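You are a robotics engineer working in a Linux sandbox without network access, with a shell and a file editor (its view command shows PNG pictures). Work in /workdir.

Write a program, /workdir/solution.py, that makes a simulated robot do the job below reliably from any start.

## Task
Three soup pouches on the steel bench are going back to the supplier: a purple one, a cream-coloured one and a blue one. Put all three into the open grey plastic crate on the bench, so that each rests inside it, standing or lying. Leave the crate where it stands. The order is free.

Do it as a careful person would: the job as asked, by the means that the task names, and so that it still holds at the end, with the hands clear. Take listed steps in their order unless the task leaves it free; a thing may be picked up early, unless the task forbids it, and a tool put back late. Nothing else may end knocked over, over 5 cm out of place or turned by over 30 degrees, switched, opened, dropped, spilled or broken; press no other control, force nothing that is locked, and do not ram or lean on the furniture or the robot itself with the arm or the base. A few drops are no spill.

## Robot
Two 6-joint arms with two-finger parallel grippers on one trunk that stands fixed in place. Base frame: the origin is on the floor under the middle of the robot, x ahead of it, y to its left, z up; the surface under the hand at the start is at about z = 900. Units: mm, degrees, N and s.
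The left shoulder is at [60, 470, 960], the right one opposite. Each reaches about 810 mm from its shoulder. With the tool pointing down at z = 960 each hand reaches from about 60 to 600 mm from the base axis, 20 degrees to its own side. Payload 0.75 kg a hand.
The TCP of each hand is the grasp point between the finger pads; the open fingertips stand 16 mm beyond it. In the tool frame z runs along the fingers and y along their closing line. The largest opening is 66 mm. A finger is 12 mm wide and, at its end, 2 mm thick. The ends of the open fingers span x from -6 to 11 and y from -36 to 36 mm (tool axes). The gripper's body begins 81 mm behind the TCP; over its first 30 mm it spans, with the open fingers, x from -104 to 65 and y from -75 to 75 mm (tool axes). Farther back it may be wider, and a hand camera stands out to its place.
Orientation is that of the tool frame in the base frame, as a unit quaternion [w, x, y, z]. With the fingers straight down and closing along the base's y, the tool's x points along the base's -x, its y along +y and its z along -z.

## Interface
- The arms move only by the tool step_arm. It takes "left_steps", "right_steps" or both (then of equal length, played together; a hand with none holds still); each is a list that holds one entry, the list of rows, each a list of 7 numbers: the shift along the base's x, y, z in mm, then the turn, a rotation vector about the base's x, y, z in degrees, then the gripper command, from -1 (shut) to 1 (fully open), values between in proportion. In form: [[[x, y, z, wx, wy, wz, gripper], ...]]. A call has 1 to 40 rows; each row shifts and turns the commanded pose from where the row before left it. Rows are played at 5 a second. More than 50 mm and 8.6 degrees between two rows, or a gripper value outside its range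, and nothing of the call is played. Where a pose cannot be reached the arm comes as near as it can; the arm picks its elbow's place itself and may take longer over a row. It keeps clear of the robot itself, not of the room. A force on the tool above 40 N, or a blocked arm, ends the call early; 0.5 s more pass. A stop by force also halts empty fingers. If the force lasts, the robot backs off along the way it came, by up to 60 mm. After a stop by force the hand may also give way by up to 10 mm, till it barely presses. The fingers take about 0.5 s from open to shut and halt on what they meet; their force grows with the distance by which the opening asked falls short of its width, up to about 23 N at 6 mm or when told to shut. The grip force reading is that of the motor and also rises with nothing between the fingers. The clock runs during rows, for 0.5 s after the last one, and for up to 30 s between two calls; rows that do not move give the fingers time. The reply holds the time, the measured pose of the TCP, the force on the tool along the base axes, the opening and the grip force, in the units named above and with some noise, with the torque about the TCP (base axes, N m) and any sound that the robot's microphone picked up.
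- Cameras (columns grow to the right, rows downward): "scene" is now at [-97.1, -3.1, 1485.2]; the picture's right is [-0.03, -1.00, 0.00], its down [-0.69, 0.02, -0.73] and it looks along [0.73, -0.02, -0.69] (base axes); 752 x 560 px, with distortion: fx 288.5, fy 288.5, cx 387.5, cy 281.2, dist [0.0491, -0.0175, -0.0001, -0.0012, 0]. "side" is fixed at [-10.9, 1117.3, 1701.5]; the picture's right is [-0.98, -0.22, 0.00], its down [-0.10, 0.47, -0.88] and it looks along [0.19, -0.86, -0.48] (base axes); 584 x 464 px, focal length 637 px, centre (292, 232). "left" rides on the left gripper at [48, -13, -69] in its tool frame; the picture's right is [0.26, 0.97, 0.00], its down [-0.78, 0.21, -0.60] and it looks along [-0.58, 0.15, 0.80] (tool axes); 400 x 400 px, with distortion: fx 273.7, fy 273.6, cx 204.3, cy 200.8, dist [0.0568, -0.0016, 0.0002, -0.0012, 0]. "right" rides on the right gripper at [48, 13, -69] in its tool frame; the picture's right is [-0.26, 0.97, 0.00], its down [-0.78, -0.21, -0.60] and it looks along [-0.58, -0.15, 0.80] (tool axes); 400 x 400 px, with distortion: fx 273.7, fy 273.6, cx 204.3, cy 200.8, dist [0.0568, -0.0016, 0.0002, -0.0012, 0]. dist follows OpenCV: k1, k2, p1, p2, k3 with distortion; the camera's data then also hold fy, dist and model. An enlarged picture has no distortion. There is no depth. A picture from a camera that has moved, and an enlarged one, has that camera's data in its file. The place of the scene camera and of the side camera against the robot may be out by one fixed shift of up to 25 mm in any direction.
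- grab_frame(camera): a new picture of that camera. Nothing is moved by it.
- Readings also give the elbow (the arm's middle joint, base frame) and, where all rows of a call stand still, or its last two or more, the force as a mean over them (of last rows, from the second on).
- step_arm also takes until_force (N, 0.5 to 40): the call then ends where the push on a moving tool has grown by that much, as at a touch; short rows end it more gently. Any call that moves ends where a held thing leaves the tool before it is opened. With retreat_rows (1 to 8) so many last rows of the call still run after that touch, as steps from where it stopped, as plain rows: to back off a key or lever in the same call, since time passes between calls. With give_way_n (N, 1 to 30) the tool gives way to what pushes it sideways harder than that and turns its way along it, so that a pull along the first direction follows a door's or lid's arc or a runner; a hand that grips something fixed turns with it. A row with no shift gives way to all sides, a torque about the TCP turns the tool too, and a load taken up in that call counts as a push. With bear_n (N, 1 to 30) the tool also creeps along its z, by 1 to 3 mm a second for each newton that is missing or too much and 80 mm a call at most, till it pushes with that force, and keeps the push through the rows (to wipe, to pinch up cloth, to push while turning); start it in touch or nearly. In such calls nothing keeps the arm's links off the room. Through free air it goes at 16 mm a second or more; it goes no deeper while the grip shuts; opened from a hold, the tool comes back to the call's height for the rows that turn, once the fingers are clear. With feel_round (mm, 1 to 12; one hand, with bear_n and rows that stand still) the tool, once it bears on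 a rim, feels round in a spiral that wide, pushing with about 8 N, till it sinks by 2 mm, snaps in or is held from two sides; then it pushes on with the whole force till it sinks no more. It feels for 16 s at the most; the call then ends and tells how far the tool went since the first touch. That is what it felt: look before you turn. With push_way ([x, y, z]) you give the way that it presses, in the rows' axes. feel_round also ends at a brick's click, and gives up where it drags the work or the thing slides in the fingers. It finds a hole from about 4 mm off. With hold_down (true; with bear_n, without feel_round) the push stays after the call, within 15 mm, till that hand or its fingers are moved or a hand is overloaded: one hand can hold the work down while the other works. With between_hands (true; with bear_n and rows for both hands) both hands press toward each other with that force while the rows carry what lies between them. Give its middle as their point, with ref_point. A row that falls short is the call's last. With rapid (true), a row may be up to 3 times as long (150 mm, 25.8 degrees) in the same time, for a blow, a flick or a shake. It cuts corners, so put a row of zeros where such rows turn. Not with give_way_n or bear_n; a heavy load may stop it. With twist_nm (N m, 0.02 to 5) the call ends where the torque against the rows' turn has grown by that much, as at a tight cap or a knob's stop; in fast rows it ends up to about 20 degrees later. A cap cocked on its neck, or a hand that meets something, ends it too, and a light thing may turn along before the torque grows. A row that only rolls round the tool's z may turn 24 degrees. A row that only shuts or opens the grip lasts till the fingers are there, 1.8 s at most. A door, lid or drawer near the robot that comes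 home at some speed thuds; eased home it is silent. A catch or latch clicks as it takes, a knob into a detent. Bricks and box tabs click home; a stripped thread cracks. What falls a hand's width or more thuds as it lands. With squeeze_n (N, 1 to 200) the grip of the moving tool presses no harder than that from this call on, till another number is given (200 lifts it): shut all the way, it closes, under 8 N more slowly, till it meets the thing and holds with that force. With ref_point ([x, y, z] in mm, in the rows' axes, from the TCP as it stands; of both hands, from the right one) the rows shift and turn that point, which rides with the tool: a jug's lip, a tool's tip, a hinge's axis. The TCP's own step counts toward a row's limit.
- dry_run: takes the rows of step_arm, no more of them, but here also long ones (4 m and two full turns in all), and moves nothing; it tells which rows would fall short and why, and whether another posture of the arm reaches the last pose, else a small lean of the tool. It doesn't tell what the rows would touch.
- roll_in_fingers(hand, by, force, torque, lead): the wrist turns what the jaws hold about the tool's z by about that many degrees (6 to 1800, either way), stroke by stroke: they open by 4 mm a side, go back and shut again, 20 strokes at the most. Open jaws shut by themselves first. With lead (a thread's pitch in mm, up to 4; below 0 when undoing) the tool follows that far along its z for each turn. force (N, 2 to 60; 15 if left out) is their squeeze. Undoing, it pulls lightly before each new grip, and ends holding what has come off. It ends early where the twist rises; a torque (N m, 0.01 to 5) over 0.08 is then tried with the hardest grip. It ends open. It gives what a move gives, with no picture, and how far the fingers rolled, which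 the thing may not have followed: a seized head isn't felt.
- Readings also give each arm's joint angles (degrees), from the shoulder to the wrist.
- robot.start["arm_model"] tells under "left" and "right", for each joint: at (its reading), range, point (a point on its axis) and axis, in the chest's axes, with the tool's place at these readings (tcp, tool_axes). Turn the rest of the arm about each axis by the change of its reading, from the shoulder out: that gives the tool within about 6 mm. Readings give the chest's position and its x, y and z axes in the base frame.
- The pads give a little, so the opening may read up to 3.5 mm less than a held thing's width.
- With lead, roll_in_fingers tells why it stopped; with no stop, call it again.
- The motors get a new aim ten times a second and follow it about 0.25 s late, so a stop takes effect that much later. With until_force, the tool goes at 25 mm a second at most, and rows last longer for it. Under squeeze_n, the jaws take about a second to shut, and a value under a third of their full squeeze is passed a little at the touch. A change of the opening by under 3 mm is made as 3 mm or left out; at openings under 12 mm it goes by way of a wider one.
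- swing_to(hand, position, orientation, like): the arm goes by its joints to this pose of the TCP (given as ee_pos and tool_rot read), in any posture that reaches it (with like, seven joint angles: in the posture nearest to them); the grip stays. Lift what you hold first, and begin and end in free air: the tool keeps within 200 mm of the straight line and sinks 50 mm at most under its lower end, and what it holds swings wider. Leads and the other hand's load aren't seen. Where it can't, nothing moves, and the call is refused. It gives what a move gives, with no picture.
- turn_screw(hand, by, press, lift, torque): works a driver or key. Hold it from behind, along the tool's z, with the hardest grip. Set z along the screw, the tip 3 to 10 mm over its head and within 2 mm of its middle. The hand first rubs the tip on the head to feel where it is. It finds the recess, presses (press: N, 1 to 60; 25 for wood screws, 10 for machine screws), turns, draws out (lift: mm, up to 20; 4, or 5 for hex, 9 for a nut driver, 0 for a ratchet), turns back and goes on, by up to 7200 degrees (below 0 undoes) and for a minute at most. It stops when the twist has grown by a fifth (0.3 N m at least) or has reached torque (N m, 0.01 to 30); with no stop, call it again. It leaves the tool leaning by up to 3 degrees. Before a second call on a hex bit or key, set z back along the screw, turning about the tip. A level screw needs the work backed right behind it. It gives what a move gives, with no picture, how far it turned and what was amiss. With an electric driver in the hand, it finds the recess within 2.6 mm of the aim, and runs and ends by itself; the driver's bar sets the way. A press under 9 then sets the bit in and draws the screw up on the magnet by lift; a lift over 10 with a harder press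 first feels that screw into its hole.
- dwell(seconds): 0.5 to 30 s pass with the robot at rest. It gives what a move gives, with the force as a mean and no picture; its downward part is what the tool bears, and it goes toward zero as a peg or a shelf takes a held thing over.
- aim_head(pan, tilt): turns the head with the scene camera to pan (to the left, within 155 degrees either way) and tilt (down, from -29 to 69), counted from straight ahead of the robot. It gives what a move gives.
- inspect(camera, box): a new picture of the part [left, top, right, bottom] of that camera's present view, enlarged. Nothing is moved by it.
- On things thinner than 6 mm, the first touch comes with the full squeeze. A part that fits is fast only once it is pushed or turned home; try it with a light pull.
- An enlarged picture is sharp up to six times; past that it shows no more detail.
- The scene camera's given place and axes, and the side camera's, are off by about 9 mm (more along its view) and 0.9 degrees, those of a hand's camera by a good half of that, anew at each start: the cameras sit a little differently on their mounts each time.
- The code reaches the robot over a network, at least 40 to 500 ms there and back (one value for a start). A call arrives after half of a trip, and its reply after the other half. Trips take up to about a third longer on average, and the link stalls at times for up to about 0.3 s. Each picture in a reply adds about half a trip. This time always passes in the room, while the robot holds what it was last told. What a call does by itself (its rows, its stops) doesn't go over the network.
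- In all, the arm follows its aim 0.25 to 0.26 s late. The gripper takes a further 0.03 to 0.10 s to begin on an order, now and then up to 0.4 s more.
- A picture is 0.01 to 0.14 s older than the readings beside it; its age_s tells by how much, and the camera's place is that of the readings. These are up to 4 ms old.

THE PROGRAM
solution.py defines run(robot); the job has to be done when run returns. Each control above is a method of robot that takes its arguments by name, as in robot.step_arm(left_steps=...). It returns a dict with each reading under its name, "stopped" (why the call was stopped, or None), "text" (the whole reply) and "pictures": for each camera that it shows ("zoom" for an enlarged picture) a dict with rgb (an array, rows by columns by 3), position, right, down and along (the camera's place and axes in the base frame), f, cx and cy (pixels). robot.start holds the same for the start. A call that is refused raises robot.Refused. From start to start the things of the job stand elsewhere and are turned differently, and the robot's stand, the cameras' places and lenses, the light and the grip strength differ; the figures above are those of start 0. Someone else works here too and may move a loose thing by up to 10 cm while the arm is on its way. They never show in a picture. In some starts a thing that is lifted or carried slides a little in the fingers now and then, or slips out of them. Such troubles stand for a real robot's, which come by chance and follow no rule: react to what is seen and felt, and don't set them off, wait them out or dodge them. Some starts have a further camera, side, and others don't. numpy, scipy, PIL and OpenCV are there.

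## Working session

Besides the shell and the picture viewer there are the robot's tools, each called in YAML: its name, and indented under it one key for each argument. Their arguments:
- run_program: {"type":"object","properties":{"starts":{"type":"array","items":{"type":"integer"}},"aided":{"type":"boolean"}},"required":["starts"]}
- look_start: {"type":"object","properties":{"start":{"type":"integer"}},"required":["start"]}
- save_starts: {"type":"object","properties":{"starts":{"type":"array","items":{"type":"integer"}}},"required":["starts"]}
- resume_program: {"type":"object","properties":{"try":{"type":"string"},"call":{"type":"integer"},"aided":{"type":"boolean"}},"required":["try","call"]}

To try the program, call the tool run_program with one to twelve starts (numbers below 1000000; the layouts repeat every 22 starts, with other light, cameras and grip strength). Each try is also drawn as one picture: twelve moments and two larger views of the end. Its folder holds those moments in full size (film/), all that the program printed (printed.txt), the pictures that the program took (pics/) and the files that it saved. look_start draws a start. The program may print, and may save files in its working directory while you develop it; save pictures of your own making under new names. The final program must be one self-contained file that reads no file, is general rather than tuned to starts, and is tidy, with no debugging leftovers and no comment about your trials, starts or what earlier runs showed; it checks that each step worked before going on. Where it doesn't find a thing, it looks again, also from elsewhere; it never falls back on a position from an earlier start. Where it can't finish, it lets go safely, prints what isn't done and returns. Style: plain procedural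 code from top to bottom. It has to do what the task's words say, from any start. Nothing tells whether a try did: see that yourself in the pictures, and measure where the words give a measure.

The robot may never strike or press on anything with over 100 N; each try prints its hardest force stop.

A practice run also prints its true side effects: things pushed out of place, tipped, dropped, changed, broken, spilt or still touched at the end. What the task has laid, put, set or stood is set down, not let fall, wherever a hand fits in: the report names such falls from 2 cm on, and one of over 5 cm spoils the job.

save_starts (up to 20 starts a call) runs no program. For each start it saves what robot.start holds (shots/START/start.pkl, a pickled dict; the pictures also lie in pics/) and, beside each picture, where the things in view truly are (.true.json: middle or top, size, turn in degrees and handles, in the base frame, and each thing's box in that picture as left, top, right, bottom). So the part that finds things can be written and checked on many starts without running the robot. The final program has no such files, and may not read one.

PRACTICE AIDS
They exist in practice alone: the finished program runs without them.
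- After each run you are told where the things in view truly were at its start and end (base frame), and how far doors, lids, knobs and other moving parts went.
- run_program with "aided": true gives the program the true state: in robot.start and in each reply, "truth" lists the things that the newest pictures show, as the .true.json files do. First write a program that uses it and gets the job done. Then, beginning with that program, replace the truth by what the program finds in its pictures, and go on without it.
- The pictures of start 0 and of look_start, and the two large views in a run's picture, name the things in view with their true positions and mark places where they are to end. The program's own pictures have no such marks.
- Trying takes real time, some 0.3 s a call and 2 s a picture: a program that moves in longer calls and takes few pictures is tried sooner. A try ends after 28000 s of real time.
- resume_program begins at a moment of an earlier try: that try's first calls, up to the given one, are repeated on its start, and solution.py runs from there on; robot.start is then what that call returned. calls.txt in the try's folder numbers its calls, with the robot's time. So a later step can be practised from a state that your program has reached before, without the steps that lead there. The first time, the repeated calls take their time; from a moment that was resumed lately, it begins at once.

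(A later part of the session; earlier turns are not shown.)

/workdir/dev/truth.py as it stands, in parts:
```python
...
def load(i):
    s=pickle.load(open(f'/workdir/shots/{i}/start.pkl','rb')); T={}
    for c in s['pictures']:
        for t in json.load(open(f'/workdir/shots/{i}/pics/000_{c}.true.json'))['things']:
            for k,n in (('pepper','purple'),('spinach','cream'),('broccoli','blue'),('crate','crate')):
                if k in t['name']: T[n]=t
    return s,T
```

```bash
cd /workdir && cat dev/aided_main.py && cat dev/truth.py dev/logm.py && cat runs/007_start26/printed.txt
```

```text
import pickle
LOG = []; LAST = {}; CUR = [None]
KEYS = (("pepper", "purple"), ("spinach", "cream"), ("broccoli", "blue"), ("crate", "crate"))
def upd(reply):
    for t in reply.get("truth") or []:
        for k, n in KEYS:
            if k in t["name"]: LAST[n] = t
def f(p): return '(' + ' '.join('%d' % round(v) for v in [*p[:3], *np.degrees(p[3:])]) + ')'
def note(robot, tag, arm, reply):
    upd(reply)
    if reply["stopped"]: print("      STOP", reply["stopped"][:110])
    LAST["reply"] = reply
def phi(arm):
    t = LAST[CUR[0]]; return t["tilt"]
def show(tag, arm):
    t = LAST[CUR[0]]; p = arm["pose"]; d = np.array(t["centre"]) - p[:3]; h = direction(p[3])
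    print("    %-8s t%.0f" % (tag, LAST["reply"]["time"]), f(p), "told", f(hand_pose(*arm["told"])), "w", arm["width"], "| ahead %.0f aside %.0f down %.0f dyaw %.0f tilt" % (d[:2] @ h, d[1] * h[0] - d[0] * h[1], -d[2], wrap(t["yaw"] - p[3] / DEG, 180)), t["tilt"], t["foot_top_z"][0], "F %.0f" % np.linalg.norm(LAST["reply"][arm["hand"] + "_force"]))
def snap(robot, tag, cam, arm=None, box=None):
    r = robot.grab_frame(camera=cam) if box is None else robot.inspect(camera=cam, box=box)
    upd(r)
    pic = r["pictures"][cam if box is None else "zoom"]
    LOG.append({"tag": tag, "name": CUR[0], "cam": cam, "pic": pic, "truth": {k: v for k, v in LAST.items() if k != "reply"}, "pose": None if arm is None else arm["pose"].copy(), "width": None if arm is None else arm["width"]})
    return pic
def zoom(robot, tag, c, P, mm, arm=None):
    d = np.array(P) - c["position"]; z = d @ c["along"]
    u = c["cx"] + c["f"] * d @ c["right"] / z; v = c["cy"] + c["f"] * d @ c["down"] / z; h = mm * c["f"] / z
    snap(robot, tag, "scene", arm, [int(max(0, u - h * 1.34)), int(max(0, v - h)), int(min(752, u + h * 1.34)), int(min(560, v + h))])
def true_place(n):
    t = LAST[n]; return np.array([*t["centre"][:2], t["foot_top_z"][0], t["yaw"] * DEG])
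def park(robot, arm):
    side = np.sign(arm["shoulder"][1])
    goal = np.array([*(arm["shoulder"][:2] + [170, 130 * side]), 1220, side * 35 * DEG, 20 * DEG])
    up = arm["pose"].copy(); up[2] = max(up[2], 1190); up[4] = max(up[4], 15 * DEG)
    move(robot, arm, [up, goal], step=45)
def run(robot):
    try: run2(robot)
    finally: pickle.dump(LOG, open("log.pkl", "wb"))
def run2(robot):
    s = robot.start; upd(s)
    arms = {h: new_arm(s, h) for h in ("left", "right")}
    for a in arms.values(): park(robot, a)
    robot.aim_head(pan=0, tilt=45)
    c = snap(robot, "scene0", "scene")
    crate = true_place("crate")[[0, 1, 3]]
    P = {n: true_place(n) for n in POUCH_SIZE}
    for n in P: CUR[0] = n; zoom(robot, "zoom", c, LAST[n]["centre"], 170)
    CUR[0] = "crate"; zoom(robot, "zoomcrate", c, LAST["crate"]["centre"], 280)
    jobs = [(arms['left' if P[n][1] > crate[1] else 'right'], n) for n in P]
    jobs.sort(key=lambda j: (j[0]['hand'] == 'right', np.linalg.norm(P[j[1]][:2] - j[0]['shoulder'][:2])))
    tries = 0
    while jobs and tries < 7:
        tries += 1
        if tries > 1: snap(robot, "scene", "scene")
        P = {n: true_place(n) for n in POUCH_SIZE}; crate = true_place("crate")[[0, 1, 3]]
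        arm, n = jobs[0]; CUR[0] = n; hand = arm["hand"]
        if LAST[n]["tilt"] > 20: print("toppled", n); jobs.pop(0); continue
        others = {k: v for k, v in P.items() if k != n}
        print(n)
        for k in range(3):
            place = true_place(n)
            pick, cost = plan_pick(arm, n, place, crate, others)
            pick[:2] += GRIP_AHEAD * direction(pick[3])
            look = pick + [*(-66 * direction(pick[3])), GRIP_DEPTH + 40, 0, 0]; look[4] = 0; look[2] = max(look[2], 1130)
            while arm_posture(arm, look)[2] < 0:
                d = arm["shoulder"][:2] - look[:2]; look[:2] += 5 * d / np.linalg.norm(d)
            move(robot, arm, [look], OPEN, step=45); show("look", arm); snap(robot, "look", hand, arm)
            if np.linalg.norm(true_place(n)[:2] - place[:2]) > 5: print("   MOVED", place, true_place(n)); continue
            pre = pick + [0, 0, GRIP_DEPTH + 18, 0, 0]
            move(robot, arm, [pre]); settle(robot, arm, pre); show("pre", arm); snap(robot, "pre", hand, arm)
            if np.linalg.norm(true_place(n)[:2] - place[:2]) > 5: print("   MOVED LATE", place, true_place(n)); continue
            break
        move(robot, arm, [hand_pose(*arm["told"]) + pick - pre], step=20); show("down", arm); snap(robot, "down", hand, arm) if n == "cream" else None
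        set_grip(robot, arm, SHUT); show("shut", arm)
        slot, room = plan_slots(jobs, crate, P); over, down = slot_poses(n, slot)
        start = pick + [0, 0, 30, 0, 0]
        way, r2 = plan_carry(arm, n, start, over, crate, others)
        ok = move(robot, arm, [start + [0, 0, 8, 0, 0]], step=15); show("lift", arm)
        for k, w in enumerate(way):
            if not ok or arm["width"] < 1: break
            ok = move(robot, arm, [w + [0, 0, SAG, 0, 0]], step=30); show("way%d" % k, arm)
        if not ok or arm["width"] < 1:
            print("   LOST"); set_grip(robot, arm, OPEN); show("lost", arm); park(robot, arm); continue
        settle(robot, arm, over); show("over", arm); snap(robot, "over", "scene", arm)
        off = hand_pose(*arm["told"]) - arm["pose"]; off[3:] = 0
        off[:] = 0
        mid = (over + down) / 2 + [0, 0, 10, 0, 0]; mid[:2] = 0.7 * over[:2] + 0.3 * down[:2]
        move(robot, arm, [mid + [0, 0, SAG, 0, 0], down + [0, 0, 35 + SAG, 0, 0]], step=20); show("low", arm); snap(robot, "low", "scene", arm)
        trail = []
        for k in range(10):
            z = arm["pose"][2]
            ok = move(robot, arm, [hand_pose(*arm["told"]) + [0, 0, -8, 0, 0]], step=12)
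            trail.append("%.1f/%.0f/%.0f" % (z - arm["pose"][2], LAST[n]["foot_top_z"][0], LAST["reply"][hand + "_force"][2]))
            if not ok or (z - arm["pose"][2] < 3 and LAST[n]["foot_top_z"][0] < 914): break
        print("      steps", *trail); show("touch", arm)
        move(robot, arm, [hand_pose(*arm["told"]) + [0, 0, 5, 0, 0]])
        set_grip(robot, arm, (arm["width"] + 10) / 33 - 1); show("ajar", arm)
        set_grip(robot, arm, 0.3); show("open", arm)
        up = hand_pose(*arm["told"]) + [*(-25 * direction(down[3])), 85, 0, 0]; up[4] = max(down[4], over[4] - 12 * DEG)
        move(robot, arm, [up], step=20); show("up", arm)
        back = up + [*(-150 * direction(down[3])), 40, 0, 0]; back[4] = SET_LEAN
        move(robot, arm, [back], OPEN); park(robot, arm)
        jobs.pop(0)
    snap(robot, "end", "scene")
import json,pickle,numpy as np
def load(i):
    s=pickle.load(open(f'/workdir/shots/{i}/start.pkl','rb')); T={}
    for c in s['pictures']:
        for t in json.load(open(f'/workdir/shots/{i}/pics/000_{c}.true.json'))['things']:
            for k,n in (('pepper','purple'),('spinach','cream'),('broccoli','blue'),('crate','crate')):
                if k in t['name']: T[n]=t
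    return s,T
import sys,pickle,cv2,numpy as np
out,cols,w,tags=sys.argv[1],int(sys.argv[2]),int(sys.argv[3]),sys.argv[4].split(',')
ims=[]
for d in sys.argv[5:]:
    for e in pickle.load(open(f'runs/{d}/log.pkl','rb')):
        if e['tag'] in tags:
            im=e['pic']['rgb'][:,:,::-1]
            if e['cam']=='scene' and e['tag'] in('over','low'): im=im[60:420,200:560]
            s=w/max(im.shape[:2]); im=cv2.resize(im,None,fx=s,fy=s,interpolation=cv2.INTER_AREA if s<1 else cv2.INTER_CUBIC)
            c=np.zeros((w,w,3),np.uint8); c[:im.shape[0],:im.shape[1]]=im[:w,:w]
            cv2.putText(c,d[4:]+' '+e['tag']+' '+str(e['name']),(4,14),0,0.45,(0,255,255),1); ims.append(c)
while len(ims)%cols: ims.append(np.zeros_like(ims[0]))
cv2.imwrite(out,np.vstack([np.hstack(ims[i:i+cols]) for i in range(0,len(ims),cols)]))
blue
    look     t15 (282 399 1133 -44 1) told (285 398 1130 -44 0) w 66.0 | ahead 63 aside 0 down 140 dyaw -0 tilt 0 900.0 F 4
    pre      t19 (332 352 1104 -44 19) told (331 352 1112 -44 20) w 66.0 | ahead -5 aside 0 down 111 dyaw 0 tilt 0 900.0 F 9
    down     t21 (332 352 1053 -44 19) told (331 352 1056 -44 20) w 66.0 | ahead -6 aside -0 down 60 dyaw 0 tilt 0 900.0 F 12
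    shut     t23 (332 352 1052 -44 19) told (331 352 1056 -44 20) w 10.3 | ahead -6 aside -4 down 59 dyaw -0 tilt 1 900.0 F 10
    lift     t30 (330 352 1079 -44 19) told (332 352 1086 -44 20) w 10.3 | ahead -6 aside -5 down 59 dyaw -0 tilt 1 927.0 F 15
    way0     t35 (356 223 1292 -28 42) told (355 224 1298 -28 42) w 10.1 | ahead 2 aside -14 down 59 dyaw -2 tilt 12 1128.0 F 24
    way1     t38 (378 82 1294 -33 54) told (376 83 1306 -33 56) w 10.1 | ahead 4 aside -15 down 60 dyaw -2 tilt 14 1127.0 F 28
    way2     t41 (399 -61 1240 -41 68) told (398 -59 1256 -42 70) w 10.1 | ahead 7 aside -15 down 60 dyaw -2 tilt 15 1073.0 F 11
    over     t42 (398 -61 1243 -42 68) told (397 -57 1260 -42 70) w 10.1 | ahead 6 aside -15 down 60 dyaw -1 tilt 15 1075.0 F 28
      STOP stopped in row 7 (left hand): the held thing left the tool; the commanded pose is now the measured one
    low      t45 (405 -61 1219 -42 65) told (405 -61 1219 -42 65) w 0.0 | ahead 180 aside -56 down 286 dyaw 46 tilt 95 885.0 F 13
      steps 14.6/885/10 12.5/885/11 8.7/885/10 11.4/885/9 7.9/885/8 7.4/885/7 7.7/885/6 8.8/885/6 7.4/885/6 6.9/885/5
    touch    t57 (406 -62 1126 -42 64) told (405 -61 1139 -42 65) w 0.0 | ahead 178 aside -57 down 193 dyaw 46 tilt 95 885.0 F 22
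    ajar     t59 (405 -62 1128 -42 64) told (405 -61 1144 -42 65) w 10.1 | ahead 179 aside -55 down 195 dyaw 46 tilt 95 885.0 F 8
    open     t61 (405 -62 1129 -42 64) told (405 -61 1144 -42 65) w 43.0 | ahead 179 aside -56 down 196 dyaw 46 tilt 95 885.0 F 6
    up       t64 (385 -40 1235 -42 58) told (386 -44 1229 -42 58) w 43.0 | ahead 208 aside -59 down 302 dyaw 46 tilt 95 885.0 F 29
purple
    look     t80 (334 183 1150 -16 1) told (335 178 1140 -17 0) w 66.0 | ahead 97 aside -25 down 150 dyaw -1 tilt 0 900.0 F 23
    pre      t84 (426 128 1121 -17 21) told (430 125 1106 -17 20) w 66.0 | ahead -7 aside 1 down 121 dyaw -0 tilt 0 900.0 F 8
    down     t86 (430 125 1047 -17 19) told (430 125 1050 -17 20) w 66.0 | ahead -11 aside 3 down 47 dyaw -0 tilt 0 900.0 F 22
    shut     t88 (430 127 1046 -17 19) told (430 125 1050 -17 20) w 16.3 | ahead -12 aside -8 down 45 dyaw 1 tilt 4 899.0 F 19
    lift     t95 (425 132 1095 -17 19) told (426 129 1100 -17 20) w 3.8 | ahead -11 aside -15 down 94 dyaw -0 tilt 2 900.0 F 12
      STOP stopped in row 8 (left hand): the held thing left the tool; the commanded pose is now the measured one
    way0     t97 (422 121 1154 -15 31) told (422 121 1154 -15 31) w 0.0 | ahead 18 aside -4 down 154 dyaw -6 tilt 0 900.0 F 10
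   LOST
    lost     t99 (423 119 1152 -15 31) told (422 121 1154 -15 31) w 65.8 | ahead 17 aside -3 down 152 dyaw -6 tilt 0 900.0 F 15
purple
    look     t111 (338 184 1144 -20 0) told (338 180 1140 -21 0) w 65.8 | ahead 120 aside -32 down 144 dyaw -1 tilt 0 900.0 F 22
    pre      t114 (444 111 1120 -21 25) told (445 110 1118 -21 25) w 65.8 | ahead -5 aside -1 down 120 dyaw -0 tilt 0 900.0 F 11
    down     t116 (445 110 1050 -21 24) told (445 110 1062 -21 25) w 65.8 | ahead -7 aside -0 down 50 dyaw -0 tilt 0 900.0 F 24
    shut     t118 (445 110 1050 -21 24) told (445 110 1062 -21 25) w 14.9 | ahead -7 aside -10 down 49 dyaw -0 tilt 1 900.0 F 13
    lift     t124 (443 112 1095 -21 24) told (445 110 1100 -21 25) w 14.9 | ahead -6 aside -10 down 50 dyaw -0 tilt 1 944.0 F 27
    way0     t128 (432 131 1216 -5 46) told (427 139 1238 -4 49) w 14.6 | ahead -2 aside -7 down 52 dyaw -2 tilt 9 1051.0 F 9
    way1     t131 (416 60 1296 -20 65) told (415 63 1305 -20 67) w 14.6 | ahead 6 aside -11 down 50 dyaw -2 tilt 15 1128.0 F 28
    way2     t135 (407 -80 1257 -48 74) told (407 -77 1270 -47 76) w 14.6 | ahead 17 aside -11 down 40 dyaw -0 tilt 25 1092.0 F 24
    over     t136 (408 -80 1257 -48 74) told (407 -74 1271 -47 76) w 14.6 | ahead 17 aside -10 down 40 dyaw -0 tilt 26 1092.0 F 8
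    low      t141 (417 -85 1112 -48 47) told (420 -86 1121 -47 48) w 14.6 | ahead -4 aside -12 down 48 dyaw -1 tilt 1 962.0 F 37
      steps 7.0/955/-1 11.2/943/6 15.4/927/4 10.4/916/5 8.0/911/8 0.3/912/9
    touch    t148 (419 -88 1060 -48 47) told (420 -86 1073 -47 48) w 14.6 | ahead -2 aside -11 down 48 dyaw -0 tilt 1 912.0 F 27
    ajar     t151 (418 -87 1059 -48 46) told (420 -86 1078 -47 48) w 24.7 | ahead -2 aside -13 down 47 dyaw -0 tilt 0 912.0 F 6
    open     t153 (418 -86 1060 -48 46) told (420 -86 1078 -47 48) w 42.7 | ahead -2 aside -13 down 48 dyaw -1 tilt 0 912.0 F 5
    up       t156 (408 -71 1142 -47 62) told (403 -68 1163 -47 64) w 42.7 | ahead 17 aside -17 down 130 dyaw -2 tilt 0 912.0 F 26
cream
    look     t172 (333 -446 1139 -3 0) told (335 -444 1140 -3 0) w 66.0 | ahead 62 aside 3 down 139 dyaw 0 tilt 0 900.0 F 15
    pre      t176 (400 -448 1120 -3 19) told (398 -447 1131 -3 20) w 66.0 | ahead -5 aside 1 down 120 dyaw -0 tilt 0 900.0 F 8
    down     t178 (400 -447 1067 -3 19) told (398 -447 1075 -3 20) w 66.0 | ahead -5 aside -0 down 67 dyaw -0 tilt 0 900.0 F 15
    shut     t180 (400 -447 1067 -3 19) told (398 -447 1075 -3 20) w 10.1 | ahead -6 aside -4 down 67 dyaw 4 tilt 0 900.0 F 13
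    lift     t183 (400 -447 1091 -3 19) told (401 -447 1100 -3 20) w 10.1 | ahead -5 aside -6 down 68 dyaw 4 tilt 1 922.0 F 16
    way0     t187 (415 -418 1275 -7 37) told (414 -419 1282 -7 38) w 9.8 | ahead 4 aside -5 down 69 dyaw 2 tilt 7 1097.0 F 16
    way1     t189 (422 -300 1277 -9 47) told (422 -301 1285 -9 48) w 9.8 | ahead 9 aside -5 down 65 dyaw 2 tilt 10 1099.0 F 22
    way2     t190 (422 -285 1266 -11 49) told (423 -286 1270 -11 50) w 9.8 | ahead 10 aside -3 down 65 dyaw 2 tilt 10 1088.0 F 2
    over     t193 (425 -286 1254 -10 49) told (420 -293 1270 -11 50) w 9.8 | ahead 9 aside -5 down 64 dyaw 1 tilt 10 1077.0 F 16
    low      t197 (425 -282 1105 -11 43) told (423 -286 1121 -11 44) w 8.9 | ahead 1 aside -3 down 69 dyaw 3 tilt 4 934.0 F 14
      steps 7.0/927/4 1.7/926/6 2.3/924/8 2.6/921/13 6.1/914/11 2.5/912/17
    touch    t204 (425 -286 1083 -10 46) told (423 -286 1073 -11 44) w 8.6 | ahead 0 aside -10 down 67 dyaw 2 tilt 10 912.0 F 18
    ajar     t207 (423 -286 1079 -10 44) told (423 -286 1078 -11 44) w 18.7 | ahead -15 aside -12 down 59 dyaw 7 tilt 14 906.0 F 4
    open     t209 (423 -286 1078 -11 44) told (423 -286 1078 -11 44) w 42.7 | ahead -15 aside -13 down 57 dyaw 8 tilt 14 906.0 F 6
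    up       t211 (402 -279 1150 -11 43) told (399 -281 1163 -11 44) w 42.7 | ahead 7 aside -16 down 129 dyaw 8 tilt 14 906.0 F 8
```

```bash
cd /workdir && ls runs/007_start26 runs/007_start26/* | head -60; cat runs/007_start26/calls.txt | sed -n 1,40p | cut -c1-200; python3 -c "
import pickle
L=pickle.load(open('runs/007_start26/log.pkl','rb'))
print(L[0]['truth'])
"
```

```text
runs/007_start26/calls.txt
runs/007_start26/film.png
runs/007_start26/log.pkl
runs/007_start26/printed.txt
runs/007_start26/solution.py

runs/007_start26:
calls.txt
film
film.png
log.pkl
pics
printed.txt
solution.py

runs/007_start26/film:
00_0s.png
01_15s.png
02_38s.png
03_51s.png
04_74s.png
05_86s.png
06_111s.png
07_136s.png
08_149s.png
09_178s.png
10_197s.png
11_219s.png

runs/007_start26/pics:
000_left.json
000_left.png
000_right.json
000_right.png
000_scene.json
000_scene.png
000_side.json
000_side.png
005_scene.json
005_scene.png
006_zoom.json
006_zoom.png
007_zoom.json
007_zoom.png
008_zoom.json
008_zoom.png
009_zoom.json
009_zoom.png
012_left.json
012_left.png
016_left.json
016_left.png
027_scene.json
027_scene.png
029_scene.json
029_scene.png
050_scene.json
050_scene.png
053_left.json
053_left.png
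1 3.8 s step_arm
2 7.6 s step_arm
3 8.7 s aim_head
4 8.7 s grab_frame
5 8.8 s inspect
6 8.9 s inspect
7 9.0 s inspect
8 9.1 s inspect
9 14.8 s step_arm
10 14.8 s grab_frame
11 17.2 s step_arm
12 18.2 s step_arm
13 19.2 s step_arm
14 19.2 s grab_frame
15 21.0 s step_arm
16 23.0 s step_arm
17 30.3 s step_arm
18 35.1 s step_arm
19 38.1 s step_arm
20 41.2 s step_arm
21 42.2 s step_arm
22 42.3 s grab_frame
23 44.8 s step_arm
24 44.9 s grab_frame
25 46.1 s step_arm
26 47.3 s step_arm
27 48.4 s step_arm
28 49.7 s step_arm
29 50.9 s step_arm
30 52.1 s step_arm
31 53.2 s step_arm
32 54.4 s step_arm
33 55.6 s step_arm
34 56.8 s step_arm
35 57.7 s step_arm
36 59.3 s step_arm
37 61.1 s step_arm
38 63.9 s step_arm
39 67.0 s step_arm
40 74.2 s step_arm
{'purple': {'name': 'pepper bisque pouch', 'centre': [420.0, 131.0, 1000.0], 'size': [160.0, 57.0, 200.0], 'yaw': -17.0, 'tilt': 0, 'foot_top_z': [900.0, 1100.0]}, 'crate': {'name': 'returns crate', 'centre': [442.0, -156.0, 985.0], 'size': [400.0, 300.0, 170.0], 'yaw': -89.0, 'tilt': 0, 'foot_top_z': [900.0, 1070.0], 'handles': [[438.0, 39.0, 1055.0], [446.0, -351.0, 1055.0]]}, 'cream': {'name': 'spinach soup pouch', 'centre': [395.0, -447.0, 1000.0], 'size': [160.0, 57.0, 200.0], 'yaw': 177.0, 'tilt': 0, 'foot_top_z': [900.0, 1100.0]}, 'blue': {'name': 'broccoli soup pouch', 'centre': [328.0, 356.0, 993.0], 'size': [130.0, 57.0, 186.0], 'yaw': 136.0, 'tilt': 0, 'foot_top_z': [900.0, 1086.0]}}
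```

```bash
cd /workdir && python3 dev/logm.py dev/m0.png 3 520 over,low,scene,end 007_start26
```

```text
(no output)
```

View /workdir/dev/m0.png

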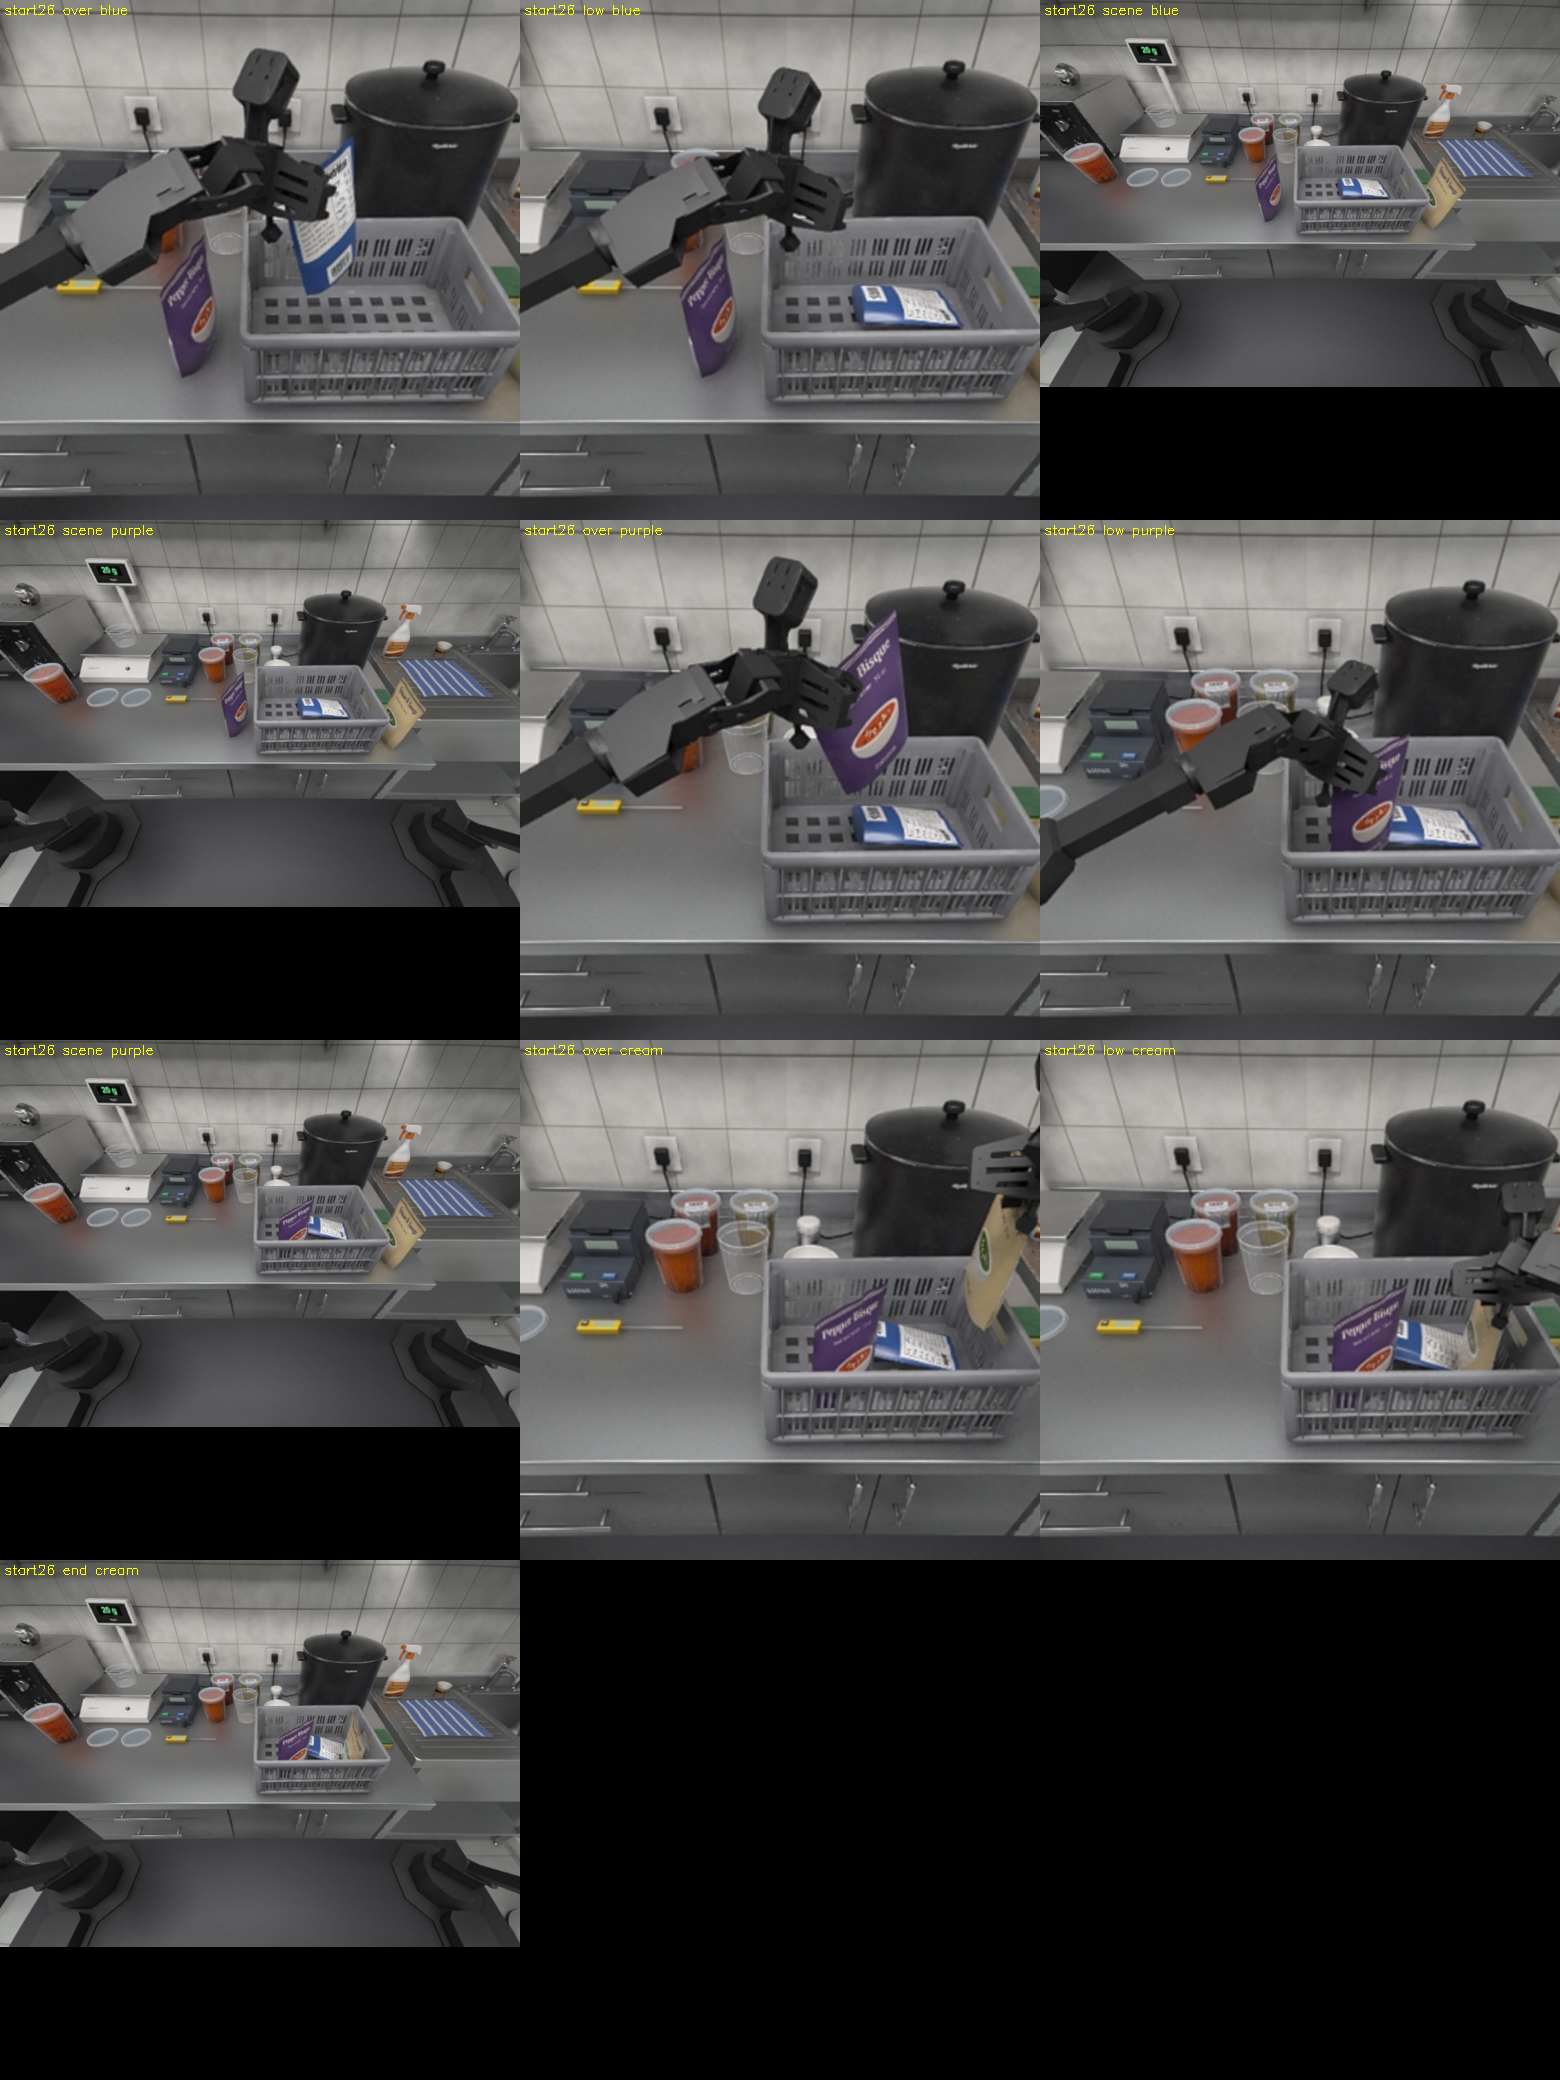

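```bash
cd /workdir && python3 dev/logm.py dev/m0.png 6 320 zoom 006_start4 006_start10 007_start0 007_start1 007_start3 007_start26 && python3 dev/logm.py dev/m1.png 6 320 look,pre 006_start10 007_start0 007_start1 007_start3 
```

```text
(no output)
```

View /workdir/dev/m0.png

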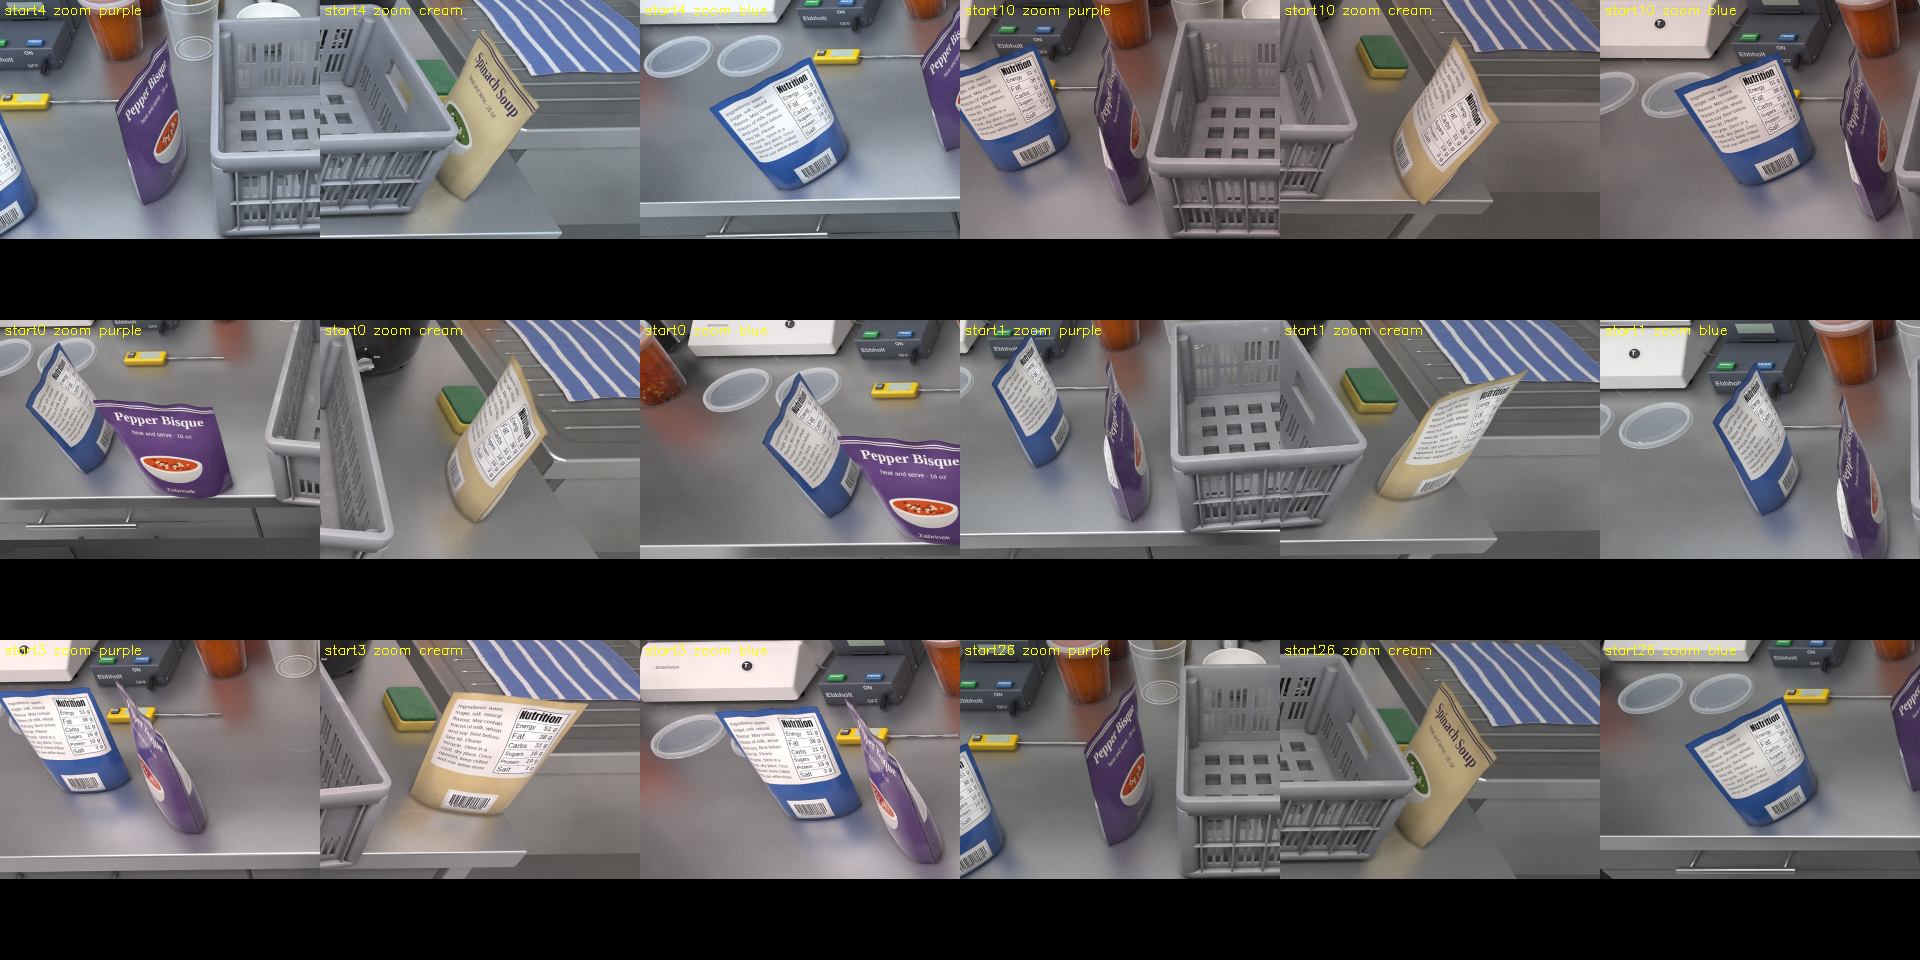

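View /workdir/dev/m1.png

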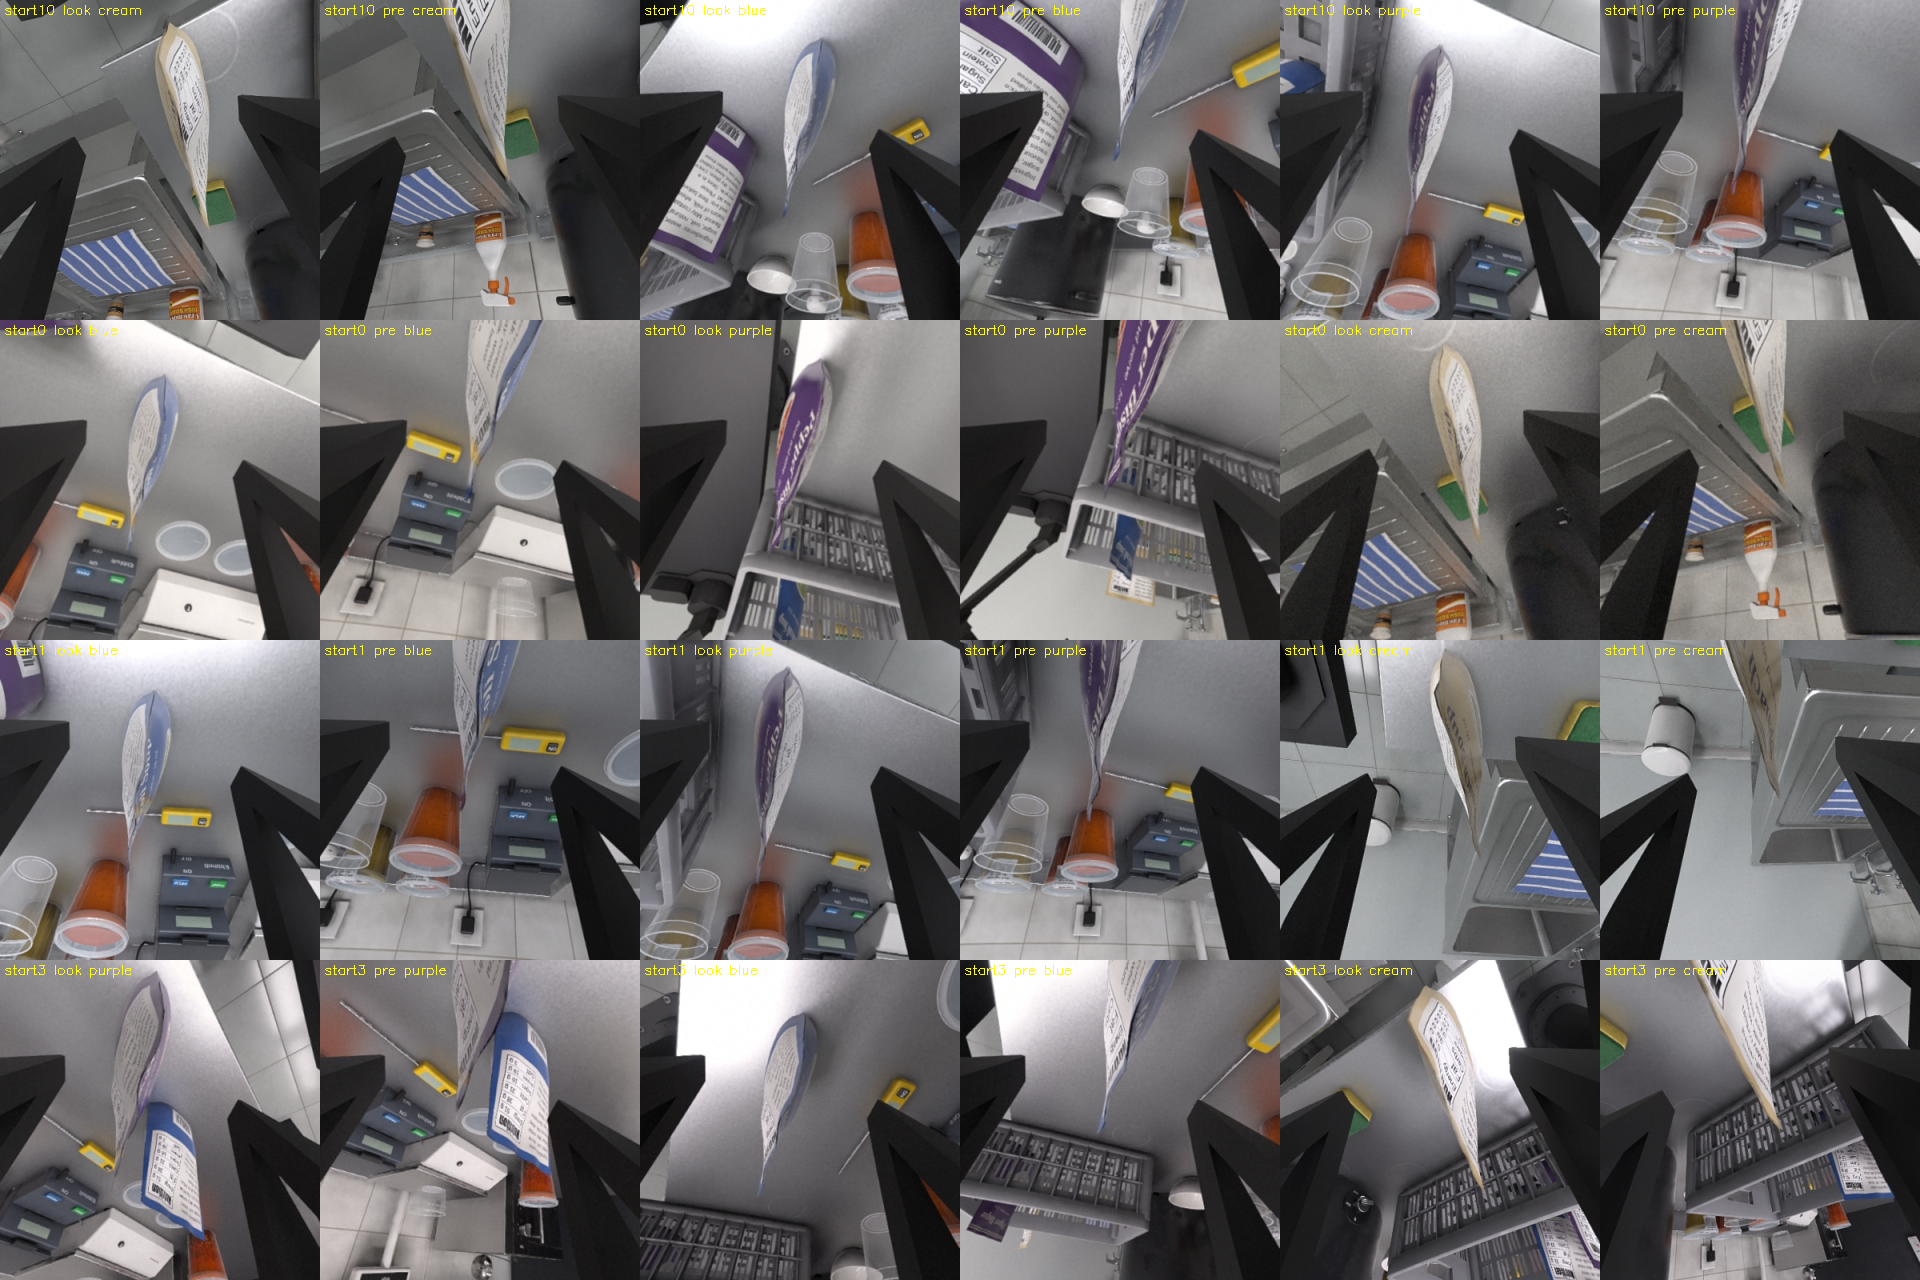

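```bash
cd /workdir && grep -l MOVED runs/*/printed.txt; python3 dev/logm.py dev/m0.png 3 660 zoomcrate 006_start4 006_start10 007_start0 007_start1 007_start3 007_start26; python3 -c "
import pickle,json
L=pickle.load(open('runs/007_start26/log.pkl','rb'))
for e in L[:6]:
    print(e['tag'],{k:(v if k!='rgb' else v.shape) for k,v in e['pic'].items()})
print(json.load(open('shots/0/pics/000_scene.true.json'))['things'][:30])
" | cut -c1-3000
```

```text
scene0 {'position': array([-9.9100e+01, -1.0000e-01,  1.4821e+03]), 'right': array([-0.0011, -1.    ,  0.    ]), 'down': array([-7.085e-01,  7.000e-04, -7.057e-01]), 'along': array([ 7.057e-01, -7.000e-04, -7.085e-01]), 'f': 300.2, 'cx': 387.5, 'cy': 281.2, 'fy': 300.2, 'dist': array([ 0.0491, -0.0175, -0.0001, -0.0012,  0.    ]), 'model': 'radial', 'age_s': 0.047, 'rgb': (560, 752, 3)}
zoom {'position': array([-9.9100e+01, -1.0000e-01,  1.4821e+03]), 'right': array([-0.0011, -1.    ,  0.    ]), 'down': array([-7.085e-01,  7.000e-04, -7.057e-01]), 'along': array([ 7.057e-01, -7.000e-04, -7.085e-01]), 'f': 1173.4, 'cx': 591.0, 'cy': 327.7, 'age_s': 0.036, 'rgb': (561, 752, 3)}
zoom {'position': array([-9.9100e+01, -1.0000e-01,  1.4821e+03]), 'right': array([-0.001, -1.   ,  0.   ]), 'down': array([-7.085e-01,  7.000e-04, -7.057e-01]), 'along': array([ 7.057e-01, -7.000e-04, -7.085e-01]), 'f': 1145.1, 'cx': -346.5, 'cy': 299.8, 'age_s': 0.046, 'rgb': (561, 752, 3)}
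zoom {'position': array([-9.9100e+01, -1.0000e-01,  1.4821e+03]), 'right': array([-0.001, -1.   ,  0.   ]), 'down': array([-7.085e-01,  7.000e-04, -7.057e-01]), 'along': array([ 7.057e-01, -7.000e-04, -7.085e-01]), 'f': 1078.8, 'cx': 957.1, 'cy': 211.8, 'age_s': 0.022, 'rgb': (561, 752, 3)}
zoomcrate {'position': array([-9.9100e+01, -1.0000e-01,  1.4821e+03]), 'right': array([-0.001, -1.   ,  0.   ]), 'down': array([-7.085e-01,  7.000e-04, -7.057e-01]), 'along': array([ 7.057e-01, -7.000e-04, -7.085e-01]), 'f': 741.3, 'cx': 224.4, 'cy': 313.4, 'age_s': 0.032, 'rgb': (561, 752, 3)}
look {'position': array([ 238.1,  423.5, 1216.3]), 'right': array([ 0.4794,  0.8777, -0.004 ]), 'down': array([ 0.699 , -0.3791,  0.6064]), 'along': array([ 0.5307, -0.2935, -0.7952]), 'f': 273.7, 'cx': 204.3, 'cy': 200.8, 'fy': 273.6, 'dist': array([ 0.0568, -0.0016,  0.0002, -0.0012,  0.    ]), 'model': 'radial', 'age_s': 0.026, 'rgb': (400, 400, 3)}
[{'name': 'pepper bisque pouch', 'centre': [242.0, 235.0, 1000.0], 'size': [160.0, 57.0, 200.0], 'yaw': -95.0, 'tilt': 0, 'foot_top_z': [900.0, 1100.0], 'box': [214, 315, 319, 385]}, {'name': 'returns crate', 'centre': [380.0, -81.0, 985.0], 'size': [400.0, 300.0, 170.0], 'yaw': -7.0, 'tilt': 0, 'foot_top_z': [900.0, 1070.0], 'handles': [[186.0, -58.0, 1055.0], [574.0, -104.0, 1055.0]], 'box': [340, 222, 510, 397]}, {'name': 'spinach soup pouch', 'centre': [366.0, -429.0, 1000.0], 'size': [160.0, 57.0, 200.0], 'yaw': -14.0, 'tilt': 0, 'foot_top_z': [900.0, 1100.0], 'box': [541, 240, 602, 344]}, {'name': 'broccoli soup pouch', 'centre': [317.0, 420.0, 993.0], 'size': [130.0, 57.0, 186.0], 'yaw': -174.0, 'tilt': 0, 'foot_top_z': [900.0, 1086.0], 'box': [163, 275, 231, 370]}, {'name': 'sponge', 'centre': [528.0, -490.0, 916.0], 'corners': [[573.0, -520.0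, 929.0], [573.0, -460.0, 903.0], [483.0, -460.0, 903.0], [483.0, -520.0, 903.0]], 'top_z': 932.0, 'box': [535, 259, 564, 289]}, {'name': 'thermometer key', 'centre': [530.0, 420.0, 919.0], 'handles': [[530.0, 420.0, 922.0]], 'moves': 'slides', 'axis': [0.0, 0.0, -1.0], 'now': -0.0, 'shut_open': [0.0, 2.0], 'box': [241, 280, 247, 284]}, {'name': 'probe thermometer', 'centre': [530.0, 330.0, 909.0], 'size': [210.0, 30.0, 18.0], 'yaw': -90.0, 'tilt': 0, 'foot_top_z': [900.0, 918.0], 'box': [238, 279, 312, 289]}, {'name': 'tub lid', 'centre': [545.0, 570.0, 904.0], 'size': [117.0, 117.0, 9.0], 'yaw': -90.0, 'tilt': 0, 'foot_top_z': [900.0, 909.0], 'box': [173, 270, 219, 295]}, {'name': 'print key', 'centre': [649.0, 465.0, 954.0], 'handles': [[649.0, 465.0, 957.0]], 'moves': 'slides', 'axis': [0.0, 0.0, -1.0], 'now': -0.0, 'shut_open': [0.0, 2.0], 'box': [232, 246, 244, 251]}, {'name': 'soup kettle heat dial', 'centre': [618.0, -320.0, 952.0], 'handles': [[619.0, -320.0, 952.0]], 'moves': 'turns', 'axis': [-1.0, 0.0, 0.0], 'pivot': [628.0, -320.0, 952.0], 'now': 140.0, 'shut_open': [210.0, 0.0], 'box': [484, 241, 496, 252]}, {'name': 'printer switch', 'centre': [620.0, 380.0, 918.0], 'handles': [[613.0, 380.0, 915.0]], 'moves': 'turns', 'axis': [0.0, 1.0, 0.0], 'pivot': [635.0, 380.0, 925.0], 'now': -24.0, 'shut_open': [-24.0, 24.0], 'box': [264, 257, 268, 266]}, {'name': 'feed key', 'centre': [649.0, 395.0, 954.0], 'handles': [[649.0, 395.0, 957.0]], 'moves': 'slides', 'axis': [0.0, 0.0, -1.0], 'now': -0.0, 'shut_open': [0.0, 2.0], 'box': [255, 245, 267, 250]}, {'name': 'tub lid', 'centre': [545.0, 710.0, 904.0], 'size': [117.0, 117.0, 9.0], 'yaw': -90.0, 'tilt': 0, 'foot_top_z': [900.0, 909.0], 'box': [122, 271, 171, 300]}]
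```

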